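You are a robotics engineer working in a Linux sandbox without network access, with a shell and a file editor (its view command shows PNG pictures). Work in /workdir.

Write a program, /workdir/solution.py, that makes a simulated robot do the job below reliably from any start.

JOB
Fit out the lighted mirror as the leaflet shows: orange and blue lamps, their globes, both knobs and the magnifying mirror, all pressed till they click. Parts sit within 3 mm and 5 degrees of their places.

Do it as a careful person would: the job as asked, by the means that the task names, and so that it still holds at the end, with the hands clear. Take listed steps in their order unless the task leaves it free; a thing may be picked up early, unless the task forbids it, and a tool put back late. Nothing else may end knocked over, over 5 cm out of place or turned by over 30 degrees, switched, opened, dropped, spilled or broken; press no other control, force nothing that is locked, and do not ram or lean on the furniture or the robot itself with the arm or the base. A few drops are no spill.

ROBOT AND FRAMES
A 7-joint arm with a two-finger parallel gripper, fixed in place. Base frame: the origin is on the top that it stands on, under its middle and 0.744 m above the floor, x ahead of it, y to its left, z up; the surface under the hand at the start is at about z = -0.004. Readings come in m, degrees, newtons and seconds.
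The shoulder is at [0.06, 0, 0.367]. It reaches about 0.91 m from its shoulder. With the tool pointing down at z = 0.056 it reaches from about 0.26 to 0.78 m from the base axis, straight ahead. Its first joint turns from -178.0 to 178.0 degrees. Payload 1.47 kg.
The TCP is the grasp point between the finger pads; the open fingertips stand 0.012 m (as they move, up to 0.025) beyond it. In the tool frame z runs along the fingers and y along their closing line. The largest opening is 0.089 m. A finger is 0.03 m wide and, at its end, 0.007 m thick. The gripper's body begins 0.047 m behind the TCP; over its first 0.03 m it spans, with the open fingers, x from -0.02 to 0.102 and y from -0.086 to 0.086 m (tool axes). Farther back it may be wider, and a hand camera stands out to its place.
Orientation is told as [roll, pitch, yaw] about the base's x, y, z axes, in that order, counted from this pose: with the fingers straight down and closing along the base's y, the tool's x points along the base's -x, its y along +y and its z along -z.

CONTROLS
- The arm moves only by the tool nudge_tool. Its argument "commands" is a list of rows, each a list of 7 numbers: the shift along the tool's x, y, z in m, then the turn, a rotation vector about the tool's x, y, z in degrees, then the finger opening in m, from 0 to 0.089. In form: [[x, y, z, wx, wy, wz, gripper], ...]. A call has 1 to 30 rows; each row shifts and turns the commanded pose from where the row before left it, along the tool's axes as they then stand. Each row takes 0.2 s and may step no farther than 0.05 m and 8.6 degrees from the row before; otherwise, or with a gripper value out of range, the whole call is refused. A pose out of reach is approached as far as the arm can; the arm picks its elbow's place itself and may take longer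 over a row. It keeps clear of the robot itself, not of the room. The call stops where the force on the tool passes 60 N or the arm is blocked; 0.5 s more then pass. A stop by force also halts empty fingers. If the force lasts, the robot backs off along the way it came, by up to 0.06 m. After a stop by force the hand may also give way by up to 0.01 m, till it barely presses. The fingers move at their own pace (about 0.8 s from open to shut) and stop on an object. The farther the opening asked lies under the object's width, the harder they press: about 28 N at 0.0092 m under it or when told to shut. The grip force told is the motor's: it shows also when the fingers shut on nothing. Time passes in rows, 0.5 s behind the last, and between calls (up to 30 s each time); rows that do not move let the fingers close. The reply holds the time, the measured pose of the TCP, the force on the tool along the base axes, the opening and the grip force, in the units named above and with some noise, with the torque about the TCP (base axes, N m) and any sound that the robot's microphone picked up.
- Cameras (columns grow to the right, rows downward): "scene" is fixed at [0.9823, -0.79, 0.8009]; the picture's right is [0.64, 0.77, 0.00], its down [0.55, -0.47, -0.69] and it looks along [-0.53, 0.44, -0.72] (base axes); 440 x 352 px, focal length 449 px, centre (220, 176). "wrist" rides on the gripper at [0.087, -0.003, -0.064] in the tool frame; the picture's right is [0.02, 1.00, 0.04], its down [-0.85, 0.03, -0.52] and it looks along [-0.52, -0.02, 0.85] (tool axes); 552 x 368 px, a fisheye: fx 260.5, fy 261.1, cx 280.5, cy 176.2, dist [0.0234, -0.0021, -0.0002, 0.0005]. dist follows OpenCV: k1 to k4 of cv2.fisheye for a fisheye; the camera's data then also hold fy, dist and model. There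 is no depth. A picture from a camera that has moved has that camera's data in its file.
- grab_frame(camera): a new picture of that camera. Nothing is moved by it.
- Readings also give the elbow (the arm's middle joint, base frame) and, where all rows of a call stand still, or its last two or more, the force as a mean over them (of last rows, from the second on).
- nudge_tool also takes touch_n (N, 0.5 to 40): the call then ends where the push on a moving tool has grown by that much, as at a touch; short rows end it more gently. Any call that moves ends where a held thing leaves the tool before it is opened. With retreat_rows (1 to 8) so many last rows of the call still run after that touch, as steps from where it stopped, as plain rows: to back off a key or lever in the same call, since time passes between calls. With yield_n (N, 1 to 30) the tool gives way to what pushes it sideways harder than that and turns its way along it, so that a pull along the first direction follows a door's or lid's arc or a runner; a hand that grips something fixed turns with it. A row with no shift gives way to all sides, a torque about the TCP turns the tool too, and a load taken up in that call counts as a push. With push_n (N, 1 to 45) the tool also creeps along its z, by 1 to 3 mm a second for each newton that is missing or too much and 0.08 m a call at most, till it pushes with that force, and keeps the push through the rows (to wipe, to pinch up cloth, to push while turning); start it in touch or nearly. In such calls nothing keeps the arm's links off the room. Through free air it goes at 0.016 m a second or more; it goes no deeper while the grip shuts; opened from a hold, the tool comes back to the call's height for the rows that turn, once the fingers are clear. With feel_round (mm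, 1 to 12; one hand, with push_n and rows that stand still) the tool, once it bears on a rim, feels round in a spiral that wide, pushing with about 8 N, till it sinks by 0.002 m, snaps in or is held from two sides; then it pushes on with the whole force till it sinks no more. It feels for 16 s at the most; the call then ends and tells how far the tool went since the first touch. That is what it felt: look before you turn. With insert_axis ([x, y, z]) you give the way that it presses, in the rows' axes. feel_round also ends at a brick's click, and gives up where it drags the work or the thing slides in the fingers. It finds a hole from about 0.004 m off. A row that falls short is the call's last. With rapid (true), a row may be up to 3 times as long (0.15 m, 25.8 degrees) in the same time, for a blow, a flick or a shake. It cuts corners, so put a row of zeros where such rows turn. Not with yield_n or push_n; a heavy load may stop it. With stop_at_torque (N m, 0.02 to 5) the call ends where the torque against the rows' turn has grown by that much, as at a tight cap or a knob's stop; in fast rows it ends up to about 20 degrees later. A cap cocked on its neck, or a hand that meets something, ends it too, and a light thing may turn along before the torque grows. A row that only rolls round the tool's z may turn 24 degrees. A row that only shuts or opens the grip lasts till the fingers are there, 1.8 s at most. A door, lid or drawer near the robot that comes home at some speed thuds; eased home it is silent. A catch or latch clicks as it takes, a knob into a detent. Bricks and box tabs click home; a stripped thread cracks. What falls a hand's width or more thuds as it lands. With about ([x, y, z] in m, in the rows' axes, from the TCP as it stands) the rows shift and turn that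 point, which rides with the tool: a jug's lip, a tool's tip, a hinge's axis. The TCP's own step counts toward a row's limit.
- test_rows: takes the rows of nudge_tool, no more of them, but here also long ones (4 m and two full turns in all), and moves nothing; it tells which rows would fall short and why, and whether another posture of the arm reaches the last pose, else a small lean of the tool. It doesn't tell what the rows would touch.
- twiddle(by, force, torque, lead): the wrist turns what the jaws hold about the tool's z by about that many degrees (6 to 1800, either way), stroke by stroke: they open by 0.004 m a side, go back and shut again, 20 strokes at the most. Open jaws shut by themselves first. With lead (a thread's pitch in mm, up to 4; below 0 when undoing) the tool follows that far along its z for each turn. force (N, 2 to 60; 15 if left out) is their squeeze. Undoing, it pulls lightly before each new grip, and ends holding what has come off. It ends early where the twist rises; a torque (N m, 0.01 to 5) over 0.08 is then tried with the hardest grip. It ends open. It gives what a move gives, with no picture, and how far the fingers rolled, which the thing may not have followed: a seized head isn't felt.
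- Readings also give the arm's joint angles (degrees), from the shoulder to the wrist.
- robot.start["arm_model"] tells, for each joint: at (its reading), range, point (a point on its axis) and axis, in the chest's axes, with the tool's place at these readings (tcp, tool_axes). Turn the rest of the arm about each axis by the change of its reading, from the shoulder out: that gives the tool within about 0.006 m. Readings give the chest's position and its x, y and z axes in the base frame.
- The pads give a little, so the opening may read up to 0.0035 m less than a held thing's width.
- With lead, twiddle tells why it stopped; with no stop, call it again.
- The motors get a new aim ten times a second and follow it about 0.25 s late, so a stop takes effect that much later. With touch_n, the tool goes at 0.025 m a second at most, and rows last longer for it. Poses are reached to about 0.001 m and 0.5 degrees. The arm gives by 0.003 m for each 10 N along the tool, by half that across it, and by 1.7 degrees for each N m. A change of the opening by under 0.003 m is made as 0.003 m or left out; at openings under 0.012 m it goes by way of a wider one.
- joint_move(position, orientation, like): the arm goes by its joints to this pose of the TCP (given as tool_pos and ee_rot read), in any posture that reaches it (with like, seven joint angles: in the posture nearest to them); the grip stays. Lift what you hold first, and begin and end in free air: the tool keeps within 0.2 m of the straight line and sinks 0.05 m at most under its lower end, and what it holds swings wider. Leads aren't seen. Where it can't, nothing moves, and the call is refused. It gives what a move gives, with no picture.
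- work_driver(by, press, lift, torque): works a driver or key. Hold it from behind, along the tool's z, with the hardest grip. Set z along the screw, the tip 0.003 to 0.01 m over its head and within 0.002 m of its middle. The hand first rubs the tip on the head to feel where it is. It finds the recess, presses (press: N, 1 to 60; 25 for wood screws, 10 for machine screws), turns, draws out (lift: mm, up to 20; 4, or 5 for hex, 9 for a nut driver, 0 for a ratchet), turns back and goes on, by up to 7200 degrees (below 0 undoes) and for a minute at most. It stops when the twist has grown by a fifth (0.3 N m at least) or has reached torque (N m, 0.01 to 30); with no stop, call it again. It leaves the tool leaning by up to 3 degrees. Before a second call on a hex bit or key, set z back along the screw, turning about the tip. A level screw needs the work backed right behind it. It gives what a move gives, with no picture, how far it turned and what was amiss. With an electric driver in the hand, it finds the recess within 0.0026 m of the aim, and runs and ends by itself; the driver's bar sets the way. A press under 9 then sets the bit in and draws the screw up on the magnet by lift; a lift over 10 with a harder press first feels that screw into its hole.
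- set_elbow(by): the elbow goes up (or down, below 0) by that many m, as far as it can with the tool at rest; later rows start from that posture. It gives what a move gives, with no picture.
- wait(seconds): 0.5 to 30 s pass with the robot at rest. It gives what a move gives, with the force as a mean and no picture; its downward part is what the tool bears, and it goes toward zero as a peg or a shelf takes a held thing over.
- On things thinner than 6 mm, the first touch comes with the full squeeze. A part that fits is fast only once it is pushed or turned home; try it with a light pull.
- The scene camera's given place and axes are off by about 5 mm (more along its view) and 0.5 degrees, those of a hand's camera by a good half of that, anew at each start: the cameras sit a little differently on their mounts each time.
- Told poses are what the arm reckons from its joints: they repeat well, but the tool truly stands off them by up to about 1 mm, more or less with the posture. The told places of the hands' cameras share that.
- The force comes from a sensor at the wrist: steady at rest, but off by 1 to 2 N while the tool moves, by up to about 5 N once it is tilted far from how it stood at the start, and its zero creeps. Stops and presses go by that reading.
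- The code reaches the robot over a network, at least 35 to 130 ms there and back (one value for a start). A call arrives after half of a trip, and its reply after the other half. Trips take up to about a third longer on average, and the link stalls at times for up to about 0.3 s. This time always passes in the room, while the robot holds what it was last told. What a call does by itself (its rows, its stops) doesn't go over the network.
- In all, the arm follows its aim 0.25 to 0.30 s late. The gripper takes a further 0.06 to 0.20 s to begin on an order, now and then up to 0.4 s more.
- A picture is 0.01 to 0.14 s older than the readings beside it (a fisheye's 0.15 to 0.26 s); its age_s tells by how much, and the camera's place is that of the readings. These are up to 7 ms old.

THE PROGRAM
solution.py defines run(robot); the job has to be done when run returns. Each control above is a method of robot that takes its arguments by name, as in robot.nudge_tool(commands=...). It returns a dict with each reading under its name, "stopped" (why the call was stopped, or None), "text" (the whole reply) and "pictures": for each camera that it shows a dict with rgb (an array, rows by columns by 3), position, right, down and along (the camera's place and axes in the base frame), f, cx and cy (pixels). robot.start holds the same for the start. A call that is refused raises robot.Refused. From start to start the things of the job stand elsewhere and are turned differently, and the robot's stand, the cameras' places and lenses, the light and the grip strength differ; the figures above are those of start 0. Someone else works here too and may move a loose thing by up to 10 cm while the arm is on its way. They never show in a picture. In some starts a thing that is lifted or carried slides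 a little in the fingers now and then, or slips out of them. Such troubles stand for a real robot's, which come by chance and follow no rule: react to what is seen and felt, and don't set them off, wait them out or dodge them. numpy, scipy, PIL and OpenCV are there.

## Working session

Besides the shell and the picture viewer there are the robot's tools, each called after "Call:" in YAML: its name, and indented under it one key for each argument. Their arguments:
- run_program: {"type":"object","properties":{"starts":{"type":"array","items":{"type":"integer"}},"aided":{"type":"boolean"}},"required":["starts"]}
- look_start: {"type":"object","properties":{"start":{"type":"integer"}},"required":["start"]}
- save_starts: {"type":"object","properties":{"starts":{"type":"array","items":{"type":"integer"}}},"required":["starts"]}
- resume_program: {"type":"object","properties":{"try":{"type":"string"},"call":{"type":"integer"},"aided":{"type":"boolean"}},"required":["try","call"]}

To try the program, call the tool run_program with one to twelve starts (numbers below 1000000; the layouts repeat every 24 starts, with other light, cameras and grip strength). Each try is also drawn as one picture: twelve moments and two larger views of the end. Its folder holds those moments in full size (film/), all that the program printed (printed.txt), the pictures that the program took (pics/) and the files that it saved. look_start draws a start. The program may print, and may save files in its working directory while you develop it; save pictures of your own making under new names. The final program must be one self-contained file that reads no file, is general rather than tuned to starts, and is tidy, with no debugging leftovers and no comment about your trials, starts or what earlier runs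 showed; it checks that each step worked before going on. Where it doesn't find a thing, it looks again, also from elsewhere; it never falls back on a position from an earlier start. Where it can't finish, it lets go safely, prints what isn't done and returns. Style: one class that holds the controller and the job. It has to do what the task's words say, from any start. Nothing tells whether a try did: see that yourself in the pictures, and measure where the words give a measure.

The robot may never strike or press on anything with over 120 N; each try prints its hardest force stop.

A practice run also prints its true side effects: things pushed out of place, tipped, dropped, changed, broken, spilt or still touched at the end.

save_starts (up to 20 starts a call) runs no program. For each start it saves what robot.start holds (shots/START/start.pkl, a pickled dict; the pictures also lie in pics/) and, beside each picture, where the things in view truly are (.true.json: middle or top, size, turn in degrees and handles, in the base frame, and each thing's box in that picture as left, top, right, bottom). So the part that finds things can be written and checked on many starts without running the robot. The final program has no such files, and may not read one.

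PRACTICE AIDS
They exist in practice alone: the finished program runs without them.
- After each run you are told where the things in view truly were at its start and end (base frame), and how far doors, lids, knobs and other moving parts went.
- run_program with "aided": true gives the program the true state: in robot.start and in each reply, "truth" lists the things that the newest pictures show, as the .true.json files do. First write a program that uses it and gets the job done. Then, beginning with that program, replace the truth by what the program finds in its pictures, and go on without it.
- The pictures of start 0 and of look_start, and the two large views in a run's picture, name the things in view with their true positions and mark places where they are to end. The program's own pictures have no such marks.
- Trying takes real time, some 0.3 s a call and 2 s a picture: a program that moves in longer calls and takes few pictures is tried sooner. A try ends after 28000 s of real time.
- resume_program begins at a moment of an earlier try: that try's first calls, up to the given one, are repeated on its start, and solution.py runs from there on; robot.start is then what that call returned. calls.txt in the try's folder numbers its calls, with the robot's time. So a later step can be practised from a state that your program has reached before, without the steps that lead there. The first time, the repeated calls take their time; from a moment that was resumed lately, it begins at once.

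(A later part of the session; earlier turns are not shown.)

View /workdir/v/a.png

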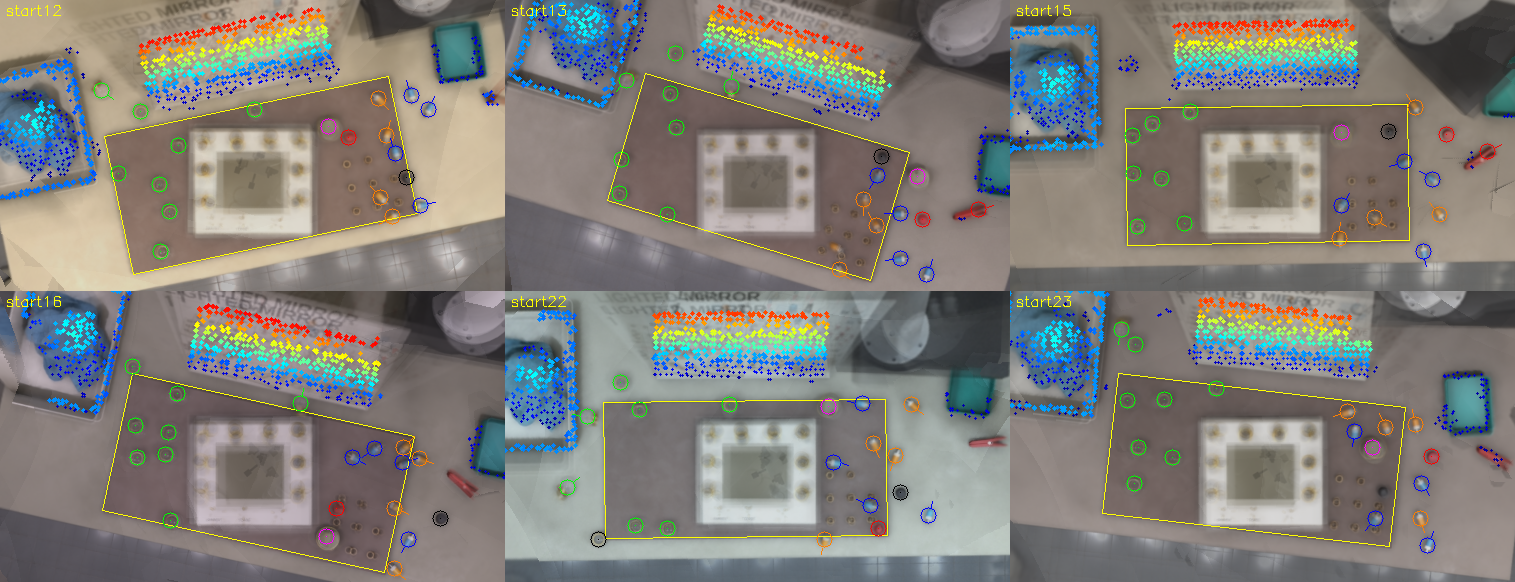

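Call:
run_program:
  starts: [40,37,36,24,29,42,46,47]
  aided: true

```text
start 40: the program ran to its end; ended at 1854 s after 1266 calls; force stops 0; side effects: none; picture: runs/035_start40/film.png
truly, at the start (base frame, m): mirror frame middle [0.465, -0.391, 0.025], turned 100.0 degrees; warm lamp middle [0.487, -0.056, 0.013], turned -10.0 degrees; lamp globe middle [0.408, -0.675, 0.027], turned -98.0 degrees; cool lamp middle [0.553, -0.008, 0.005], turned 63.0 degrees; lamp globe middle [0.609, -0.556, 0.027], turned 15.0 degrees; warm lamp middle [0.347, -0.06, 0.013], turned 60.0 degrees; lamp globe middle [0.48, -0.657, 0.027], turned 70.0 degrees; cool lamp middle [0.36, -0.123, 0.013], turned 41.0 degrees; lamp globe middle [0.46, -0.594, 0.027], turned -44.0 degrees; cool lamp middle [0.382, -0.054, 0.013], turned 33.0 degrees; lamp globe middle [0.41, -0.596, 0.027], turned 101.0 degrees; warm lamp middle [0.365, -0.019, 0.005], turned 163.0 degrees; lamp globe middle [0.317, -0.592, 0.027], turned -139.0 degrees; cool lamp middle [0.39, -0.171, 0.013], turned 157.0 degrees; lamp globe middle [0.276, -0.704, 0.019], turned 87.0 degrees; warm lamp middle [0.624, -0.029, 0.005], turned 145.0 degrees
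truly, at the end (base frame, m): mirror frame middle [0.464, -0.393, 0.025], turned 100.0 degrees; warm lamp middle [0.391, -0.515, 0.049], turned 57.0 degrees; lamp globe middle [0.526, -0.491, 0.055], turned -85.0 degrees; cool lamp middle [0.421, -0.291, 0.049], turned 62.0 degrees; lamp globe middle [0.458, -0.503, 0.055], turned 54.0 degrees; warm lamp middle [0.353, -0.303, 0.049], turned 8.0 degrees; lamp globe middle [0.391, -0.515, 0.055], turned 52.0 degrees; cool lamp middle [0.366, -0.373, 0.049], turned -12.0 degrees; lamp globe middle [0.379, -0.445, 0.055], turned -53.0 degrees; cool lamp middle [0.458, -0.503, 0.049], turned 85.0 degrees; lamp globe middle [0.366, -0.373, 0.055], turned 95.0 degrees; warm lamp middle [0.526, -0.491, 0.049], turned 31.0 degrees; lamp globe middle [0.353, -0.303, 0.055], turned -124.0 degrees; cool lamp middle [0.379, -0.445, 0.049], turned 33.0 degrees; lamp globe middle [0.421, -0.291, 0.055], turned 132.0 degrees; warm lamp middle [0.488, -0.279, 0.049], turned 160.0 degrees
All parts are fitted.
calls 1265 secs 2815

start 37: the program ran to its end; ended at 1919 s after 1325 calls; force stops 0; side effects: none; picture: runs/035_start37/film.png
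truly, at the start (base frame, m): mirror frame middle [0.493, -0.305, 0.02], turned 107.0 degrees; warm lamp middle [0.584, -0.085, 0.009], turned -17.0 degrees; lamp globe middle [0.615, -0.597, 0.022], turned -42.0 degrees; cool lamp middle [0.498, 0.057, 0.002], turned 17.0 degrees; lamp globe middle [0.628, -0.478, 0.022], turned -88.0 degrees; warm lamp middle [0.51, -0.012, 0.009], turned 141.0 degrees; lamp globe middle [0.538, -0.618, 0.022], turned -66.0 degrees; cool lamp middle [0.563, 0.065, 0.002], turned 21.0 degrees; lamp globe middle [0.301, -0.425, 0.012], turned -92.0 degrees; cool lamp middle [0.567, 0.132, 0.002], turned 91.0 degrees; lamp globe middle [0.27, -0.572, 0.015], turned -99.0 degrees; warm lamp middle [0.629, -0.064, 0.009], turned 145.0 degrees; lamp globe middle [0.429, -0.518, 0.022], turned -171.0 degrees; cool lamp middle [0.396, -0.044, 0.009], turned 72.0 degrees; lamp globe middle [0.361, -0.66, 0.012], turned 45.0 degrees; warm lamp middle [0.459, -0.058, 0.009], turned 103.0 degrees
truly, at the end (base frame, m): mirror frame middle [0.493, -0.306, 0.02], turned 108.0 degrees; warm lamp middle [0.44, -0.43, 0.043], turned 49.0 degrees; lamp globe middle [0.564, -0.391, 0.049], turned -23.0 degrees; cool lamp middle [0.399, -0.299, 0.043], turned -78.0 degrees; lamp globe middle [0.502, -0.41, 0.049], turned -127.0 degrees; warm lamp middle [0.502, -0.195, 0.043], turned -108.0 degrees; lamp globe middle [0.44, -0.43, 0.049], turned -114.0 degrees; cool lamp middle [0.502, -0.41, 0.043], turned 66.0 degrees; lamp globe middle [0.419, -0.365, 0.049], turned -68.0 degrees; lamp globe middle [0.399, -0.299, 0.049], turned -74.0 degrees; warm lamp middle [0.564, -0.391, 0.043], turned 63.0 degrees; cool lamp middle [0.419, -0.365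, 0.043], turned 37.0 degrees; lamp globe middle [0.502, -0.195, 0.049], turned 121.0 degrees; dimmer knob middle [0.601, -0.355, 0.034], turned 177.0 degrees; tone knob middle [0.582, -0.297, 0.034], turned -123.0 degrees; magnifying mirror middle [0.563, -0.225, 0.037], turned 34.0 degrees
Trouble with the globe: the part isn't where it was.
All parts are fitted.
calls 1323 secs 2912

start 36: the program ran to its end; ended at 2160 s after 1573 calls; force stops 0; side effects: none; picture: runs/035_start36/film.png
truly, at the start (base frame, m): mirror frame middle [0.389, -0.436, 0.02], turned 79.0 degrees; warm lamp middle [0.533, -0.136, 0.009], turned 16.0 degrees; lamp globe middle [0.506, -0.674, 0.023], turned -122.0 degrees; cool lamp middle [0.392, -0.1, 0.009], turned 100.0 degrees; lamp globe middle [0.421, -0.636, 0.023], turned -5.0 degrees; warm lamp middle [0.26, -0.115, 0.009], turned 119.0 degrees; lamp globe middle [0.276, -0.586, 0.023], turned 133.0 degrees; cool lamp middle [0.521, -0.07, 0.006], turned 65.0 degrees; lamp globe middle [0.229, -0.398, 0.023], turned -88.0 degrees; cool lamp middle [0.309, -0.007, 0.001], turned 59.0 degrees; lamp globe middle [0.312, -0.734, 0.023], turned 136.0 degrees; warm lamp middle [0.348, -0.113, 0.009], turned 70.0 degrees; lamp globe middle [0.354, -0.646, 0.023], turned -165.0 degrees; cool lamp middle [0.26, -0.019, 0.001], turned 103.0 degrees; lamp globe middle [0.142, -0.754, 0.011], turned -35.0 degrees; warm lamp middle [0.486, -0.153, 0.009], turned 128.0 degrees
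truly, at the end (base frame, m): mirror frame middle [0.368, -0.445, 0.02], turned 75.0 degrees; warm lamp middle [0.532, -0.14, 0.009], turned 19.0 degrees; lamp globe middle [0.499, -0.677, 0.023], turned -122.0 degrees; cool lamp middle [0.389, -0.102, 0.009], turned 97.0 degrees; lamp globe middle [0.414, -0.638, 0.023], turned -5.0 degrees; warm lamp middle [0.257, -0.116, 0.009], turned 113.0 degrees; lamp globe middle [0.269, -0.587, 0.023], turned 133.0 degrees; cool lamp middle [0.52, -0.068, 0.003], turned 44.0 degrees; lamp globe middle [0.224, -0.399, 0.023], turned -89.0 degrees; cool lamp middle [0.309, -0.007, 0.001], turned 59.0 degrees; lamp globe middle [0.304, -0.735, 0.023], turned 135.0 degrees; warm lamp middle [0.502, -0.29, 0.009], turned -94.0 degrees; lamp globe middle [0.348, -0.648, 0.023], turned -166.0 degrees; cool lamp middle [0.26, -0.019, 0.001], turned 103.0 degrees; lamp globe middle [0.142, -0.754, 0.011], turned -35.0 degrees; warm lamp middle [0.249, -0.525, 0.046], turned -161.0 degrees
Trouble with the orange lamp: the part has left the fingers.
Trouble with the orange lamp: the fingers didn't close on the part.
Trouble with the orange lamp: the part doesn't go into its seat.
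Trouble with the orange lamp: the part doesn't go into its seat.
Trouble with the orange lamp: the part doesn't go into its seat.
Trouble with the orange lamp: the part doesn't go into its seat.
Trouble with the orange lamp: the part doesn't go into its seat.
Trouble with the orange lamp: the part doesn't go into its seat.
Trouble with the orange lamp: the part doesn't go into its seat.
Trouble with the orange lamp: the part doesn't go into its seat.
Trouble with the orange lamp: the part doesn't go into its seat.
Trouble with the orange lamp: the part doesn't go into its seat.
Trouble with the orange lamp: the part doesn't go into its seat.
Trouble with the orange lamp: the part doesn't go into its seat.
Trouble with the orange lamp: the part doesn't go into its seat.
Trouble with the orange lamp: the part doesn't go into its seat.
Stopped: the orange lamp couldn't be fitted. Not fitted: orange lamp, orange lamp, orange lamp, orange lamp, blue lamp, blue lamp, blue lamp, blue lamp, globe, globe, globe, globe, globe, globe, globe, globe, red knob, black knob, magnifier.
calls 1572 secs 3733

start 24: the program ran to its end; ended at 1944 s after 1299 calls; force stops 0; side effects: none; picture: runs/035_start24/film.png
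truly, at the start (base frame, m): mirror frame middle [0.489, -0.277, 0.022], turned 97.0 degrees; warm lamp middle [0.403, 0.087, 0.003], turned -7.0 degrees; lamp globe middle [0.641, -0.569, 0.025], turned -23.0 degrees; cool lamp middle [0.347, 0.087, 0.003], turned 11.0 degrees; lamp globe middle [0.642, -0.51, 0.025], turned -94.0 degrees; warm lamp middle [0.469, -0.111, 0.011], turned 85.0 degrees; lamp globe middle [0.349, -0.657, 0.014], turned -177.0 degrees; cool lamp middle [0.387, 0.052, 0.003], turned 116.0 degrees; lamp globe middle [0.398, -0.478, 0.025], turned 18.0 degrees; cool lamp middle [0.516, -0.094, 0.011], turned 179.0 degrees; lamp globe middle [0.228, -0.569, 0.017], turned 171.0 degrees; warm lamp middle [0.584, 0.034, 0.011], turned 84.0 degrees; lamp globe middle [0.483, -0.486, 0.025], turned -150.0 degrees; cool lamp middle [0.454, 0.095, 0.003], turned 141.0 degrees; lamp globe middle [0.327, -0.226, 0.025], turned 118.0 degrees; warm lamp middle [0.419, 0.011, 0.011], turned 148.0 degrees
truly, at the end (base frame, m): mirror frame middle [0.489, -0.278, 0.022], turned 97.0 degrees; warm lamp middle [0.52, -0.167, 0.047], turned -109.0 degrees; lamp globe middle [0.546, -0.379, 0.052], turned -27.0 degrees; cool lamp middle [0.452, -0.175, 0.047], turned 72.0 degrees; lamp globe middle [0.478, -0.388, 0.052], turned -101.0 degrees; warm lamp middle [0.41, -0.396, 0.047], turned 34.0 degrees; lamp globe middle [0.41, -0.396, 0.052], turned -8.0 degrees; cool lamp middle [0.393, -0.254, 0.047], turned -41.0 degrees; lamp globe middle [0.402, -0.325, 0.052], turned 19.0 degrees; lamp globe middle [0.393, -0.254, 0.052], turned -167.0 degrees; warm lamp middle [0.546, -0.379, 0.047], turned 88.0 degrees; lamp globe middle [0.384, -0.183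, 0.052], turned -145.0 degrees; lamp globe middle [0.452, -0.175, 0.052], turned 132.0 degrees; warm lamp middle [0.384, -0.183, 0.047], turned 11.0 degrees; lamp globe middle [0.52, -0.167, 0.052], turned 100.0 degrees; dimmer knob middle [0.59, -0.349, 0.038], turned 125.0 degrees
All parts are fitted.
calls 1298 secs 2937

start 29: the program ran to its end; ended at 2308 s after 1462 calls; force stops 0; side effects: none; picture: runs/035_start29/film.png
truly, at the start (base frame, m): mirror frame middle [0.493, -0.375, 0.021], turned 87.0 degrees; warm lamp middle [0.412, -0.053, 0.01], turned -50.0 degrees; lamp globe middle [0.574, -0.66, 0.024], turned -169.0 degrees; cool lamp middle [0.414, -0.163, 0.01], turned -80.0 degrees; lamp globe middle [0.354, -0.654, 0.024], turned 18.0 degrees; warm lamp middle [0.586, -0.197, 0.01], turned 21.0 degrees; lamp globe middle [0.48, -0.712, 0.024], turned 80.0 degrees; cool lamp middle [0.547, -0.012, 0.002], turned -1.0 degrees; lamp globe middle [0.49, -0.659, 0.024], turned 24.0 degrees; cool lamp middle [0.365, -0.163, 0.01], turned -73.0 degrees; lamp globe middle [0.353, -0.547, 0.024], turned -54.0 degrees; warm lamp middle [0.589, -0.069, 0.01], turned 55.0 degrees; lamp globe middle [0.192, -0.707, 0.016], turned 15.0 degrees; cool lamp middle [0.46, -0.067, 0.01], turned 123.0 degrees; lamp globe middle [0.227, -0.618, 0.016], turned -178.0 degrees; warm lamp middle [0.616, 0.009, 0.002], turned 48.0 degrees
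truly, at the end (base frame, m): mirror frame middle [0.491, -0.375, 0.021], turned 87.0 degrees; lamp globe middle [0.53, -0.486, 0.052], turned -86.0 degrees; cool lamp middle [0.394, -0.407, 0.047], turned 16.0 degrees; lamp globe middle [0.461, -0.483, 0.052], turned 19.0 degrees; warm lamp middle [0.541, -0.267, 0.047], turned 30.0 degrees; lamp globe middle [0.391, -0.48, 0.052], turned 175.0 degrees; lamp globe middle [0.394, -0.407, 0.052], turned -46.0 degrees; cool lamp middle [0.398, -0.333, 0.047], turned 35.0 degrees; lamp globe middle [0.398, -0.333, 0.052], turned -22.0 degrees; warm lamp middle [0.391, -0.48, 0.047], turned 13.0 degrees; cool lamp middle [0.461, -0.483, 0.047], turned 39.0 degrees; lamp globe middle [0.471, -0.263, 0.052], turned -153.0 degrees; warm lamp middle [0.53, -0.486, 0.047], turned 111.0 degrees; lamp globe middle [0.541, -0.267, 0.052], turned -122.0 degrees; dimmer knob middle [0.581, -0.464, 0.037], turned -63.0 degrees; tone knob middle [0.584, -0.399, 0.037], turned -4.0 degrees
Trouble with the orange lamp: the part doesn't come loose.
All parts are fitted.
calls 1462 secs 3270

start 42: the program ran to its end; ended at 1836 s after 1253 calls; force stops 0; side effects: none; picture: runs/035_start42/film.png
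truly, at the start (base frame, m): mirror frame middle [0.474, -0.294, 0.016], turned 98.0 degrees; warm lamp middle [0.616, -0.065, 0.005], turned -124.0 degrees; lamp globe middle [0.539, -0.617, 0.019], turned 94.0 degrees; cool lamp middle [0.536, -0.036, 0.005], turned -93.0 degrees; lamp globe middle [0.602, -0.538, 0.019], turned 168.0 degrees; warm lamp middle [0.413, 0.087, -0.003], turned -168.0 degrees; lamp globe middle [0.261, -0.609, 0.011], turned 110.0 degrees; cool lamp middle [0.333, -0.096, 0.005], turned 94.0 degrees; lamp globe middle [0.311, -0.294, 0.019], turned 73.0 degrees; cool lamp middle [0.575, 0.099, -0.003], turned -83.0 degrees; lamp globe middle [0.43, -0.591, 0.019], turned -32.0 degrees; warm lamp middle [0.484, 0.053, -0.003], turned -70.0 degrees; lamp globe middle [0.493, -0.491, 0.019], turned -52.0 degrees; cool lamp middle [0.609, 0.054, -0.003], turned -80.0 degrees; lamp globe middle [0.344, -0.637, 0.011], turned 178.0 degrees; warm lamp middle [0.379, 0.062, -0.003], turned -119.0 degrees
truly, at the end (base frame, m): mirror frame middle [0.474, -0.295, 0.016], turned 98.0 degrees; warm lamp middle [0.4, -0.412, 0.04], turned -108.0 degrees; lamp globe middle [0.533, -0.393, 0.046], turned 103.0 degrees; lamp globe middle [0.466, -0.403, 0.046], turned 152.0 degrees; warm lamp middle [0.502, -0.185, 0.04], turned -133.0 degrees; lamp globe middle [0.4, -0.412, 0.046], turned 104.0 degrees; cool lamp middle [0.39, -0.343, 0.04], turned 9.0 degrees; lamp globe middle [0.39, -0.343, 0.046], turned 72.0 degrees; cool lamp middle [0.435, -0.194, 0.04], turned 49.0 degrees; lamp globe middle [0.379, -0.273, 0.046], turned -16.0 degrees; cool lamp middle [0.466, -0.403, 0.04], turned 71.0 degrees; lamp globe middle [0.435, -0.194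, 0.046], turned -128.0 degrees; warm lamp middle [0.533, -0.393, 0.04], turned 59.0 degrees; lamp globe middle [0.502, -0.185, 0.046], turned 91.0 degrees; dimmer knob middle [0.575, -0.362, 0.031], turned -144.0 degrees; tone knob middle [0.566, -0.301, 0.031], turned -2.0 degrees
Trouble with the blue lamp: the part isn't where it was.
All parts are fitted.
calls 1252 secs 2753

start 46: the program ran to its end; ended at 2280 s after 1525 calls; force stops 0; side effects: none; picture: runs/035_start46/film.png
truly, at the start (base frame, m): mirror frame middle [0.362, -0.31, 0.019], turned 92.0 degrees; warm lamp middle [0.52, -0.15, 0.003], turned 37.0 degrees; lamp globe middle [0.495, -0.584, 0.022], turned -165.0 degrees; cool lamp middle [0.449, 0.088, 0.0], turned 81.0 degrees; lamp globe middle [0.498, -0.51, 0.022], turned -122.0 degrees; warm lamp middle [0.286, -0.044, 0.008], turned 110.0 degrees; lamp globe middle [0.409, -0.749, 0.011], turned -86.0 degrees; cool lamp middle [0.197, -0.073, 0.008], turned 175.0 degrees; lamp globe middle [0.166, -0.631, 0.014], turned -176.0 degrees; cool lamp middle [0.43, -0.047, 0.008], turned 168.0 degrees; lamp globe middle [0.208, -0.377, 0.022], turned -12.0 degrees; warm lamp middle [0.313, 0.008, 0.0], turned 66.0 degrees; lamp globe middle [0.228, -0.584, 0.022], turned -34.0 degrees; cool lamp middle [0.334, -0.134, 0.008], turned -1.0 degrees; lamp globe middle [0.249, -0.701, 0.011], turned -11.0 degrees; warm lamp middle [0.197, 0.044, 0.0], turned 134.0 degrees
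truly, at the end (base frame, m): mirror frame middle [0.362, -0.31, 0.019], turned 92.0 degrees; lamp globe middle [0.409, -0.413, 0.049], turned -159.0 degrees; cool lamp middle [0.334, -0.206, 0.043], turned 87.0 degrees; lamp globe middle [0.342, -0.416, 0.049], turned -112.0 degrees; warm lamp middle [0.268, -0.208, 0.043], turned -17.0 degrees; lamp globe middle [0.275, -0.418, 0.049], turned -153.0 degrees; cool lamp middle [0.342, -0.416, 0.043], turned -87.0 degrees; lamp globe middle [0.273, -0.348, 0.049], turned -167.0 degrees; cool lamp middle [0.27, -0.278, 0.043], turned 12.0 degrees; lamp globe middle [0.27, -0.278, 0.049], turned -28.0 degrees; warm lamp middle [0.409, -0.413, 0.043], turned 63.0 degrees; lamp globe middle [0.268, -0.208, 0.049], turned -14.0 degrees; cool lamp middle [0.273, -0.348, 0.043], turned -65.0 degrees; lamp globe middle [0.334, -0.206, 0.049], turned 23.0 degrees; warm lamp middle [0.401, -0.204, 0.043], turned 101.0 degrees; lamp globe middle [0.401, -0.204, 0.049], turned -135.0 degrees
Trouble with the orange lamp: the part isn't where it was.
Trouble with the globe: there is no room for the fingers.
Trouble with the magnifier: the part isn't where it was.
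All parts are fitted.
calls 1524 secs 3241

start 47: the program ran to its end; ended at 2123 s after 1472 calls; force stops 0; side effects: none; picture: runs/035_start47/film.png
truly, at the start (base frame, m): mirror frame middle [0.466, -0.359, 0.02], turned 91.0 degrees; warm lamp middle [0.362, -0.075, 0.009], turned 116.0 degrees; lamp globe middle [0.155, -0.704, 0.012], turned -37.0 degrees; cool lamp middle [0.368, -0.148, 0.009], turned 80.0 degrees; lamp globe middle [0.305, -0.669, 0.023], turned 43.0 degrees; warm lamp middle [0.326, -0.163, 0.009], turned -159.0 degrees; lamp globe middle [0.497, -0.652, 0.023], turned 1.0 degrees; cool lamp middle [0.635, 0.023, 0.001], turned 74.0 degrees; lamp globe middle [0.435, -0.566, 0.023], turned 137.0 degrees; cool lamp middle [0.476, -0.002, 0.001], turned 123.0 degrees; lamp globe middle [0.274, -0.466, 0.023], turned 75.0 degrees; warm lamp middle [0.35, -0.016, 0.001], turned 107.0 degrees; lamp globe middle [0.413, -0.643, 0.023], turned 20.0 degrees; cool lamp middle [0.57, -0.097, 0.009], turned -123.0 degrees; lamp globe middle [0.175, -0.652, 0.015], turned -157.0 degrees; warm lamp middle [0.561, 0.003, 0.001], turned 105.0 degrees
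truly, at the end (base frame, m): mirror frame middle [0.465, -0.36, 0.02], turned 90.0 degrees; warm lamp middle [0.371, -0.253, 0.045], turned -95.0 degrees; lamp globe middle [0.51, -0.468, 0.05], turned 82.0 degrees; cool lamp middle [0.372, -0.397, 0.045], turned 37.0 degrees; lamp globe middle [0.442, -0.468, 0.05], turned 64.0 degrees; warm lamp middle [0.373, -0.469, 0.045], turned 57.0 degrees; lamp globe middle [0.373, -0.469, 0.05], turned -36.0 degrees; cool lamp middle [0.44, -0.253, 0.045], turned -68.0 degrees; lamp globe middle [0.372, -0.397, 0.05], turned 113.0 degrees; cool lamp middle [0.442, -0.468, 0.045], turned 62.0 degrees; lamp globe middle [0.372, -0.325, 0.05], turned 84.0 degrees; warm lamp middle [0.51, -0.468, 0.045], turned 33.0 degrees; lamp globe middle [0.371, -0.253, 0.05], turned 22.0 degrees; cool lamp middle [0.372, -0.325, 0.045], turned 72.0 degrees; lamp globe middle [0.44, -0.253, 0.05], turned -85.0 degrees; warm lamp middle [0.509, -0.252, 0.045], turned -132.0 degrees
Trouble with the globe: the part doesn't go into its seat.
All parts are fitted.
calls 1471 secs 3233
```

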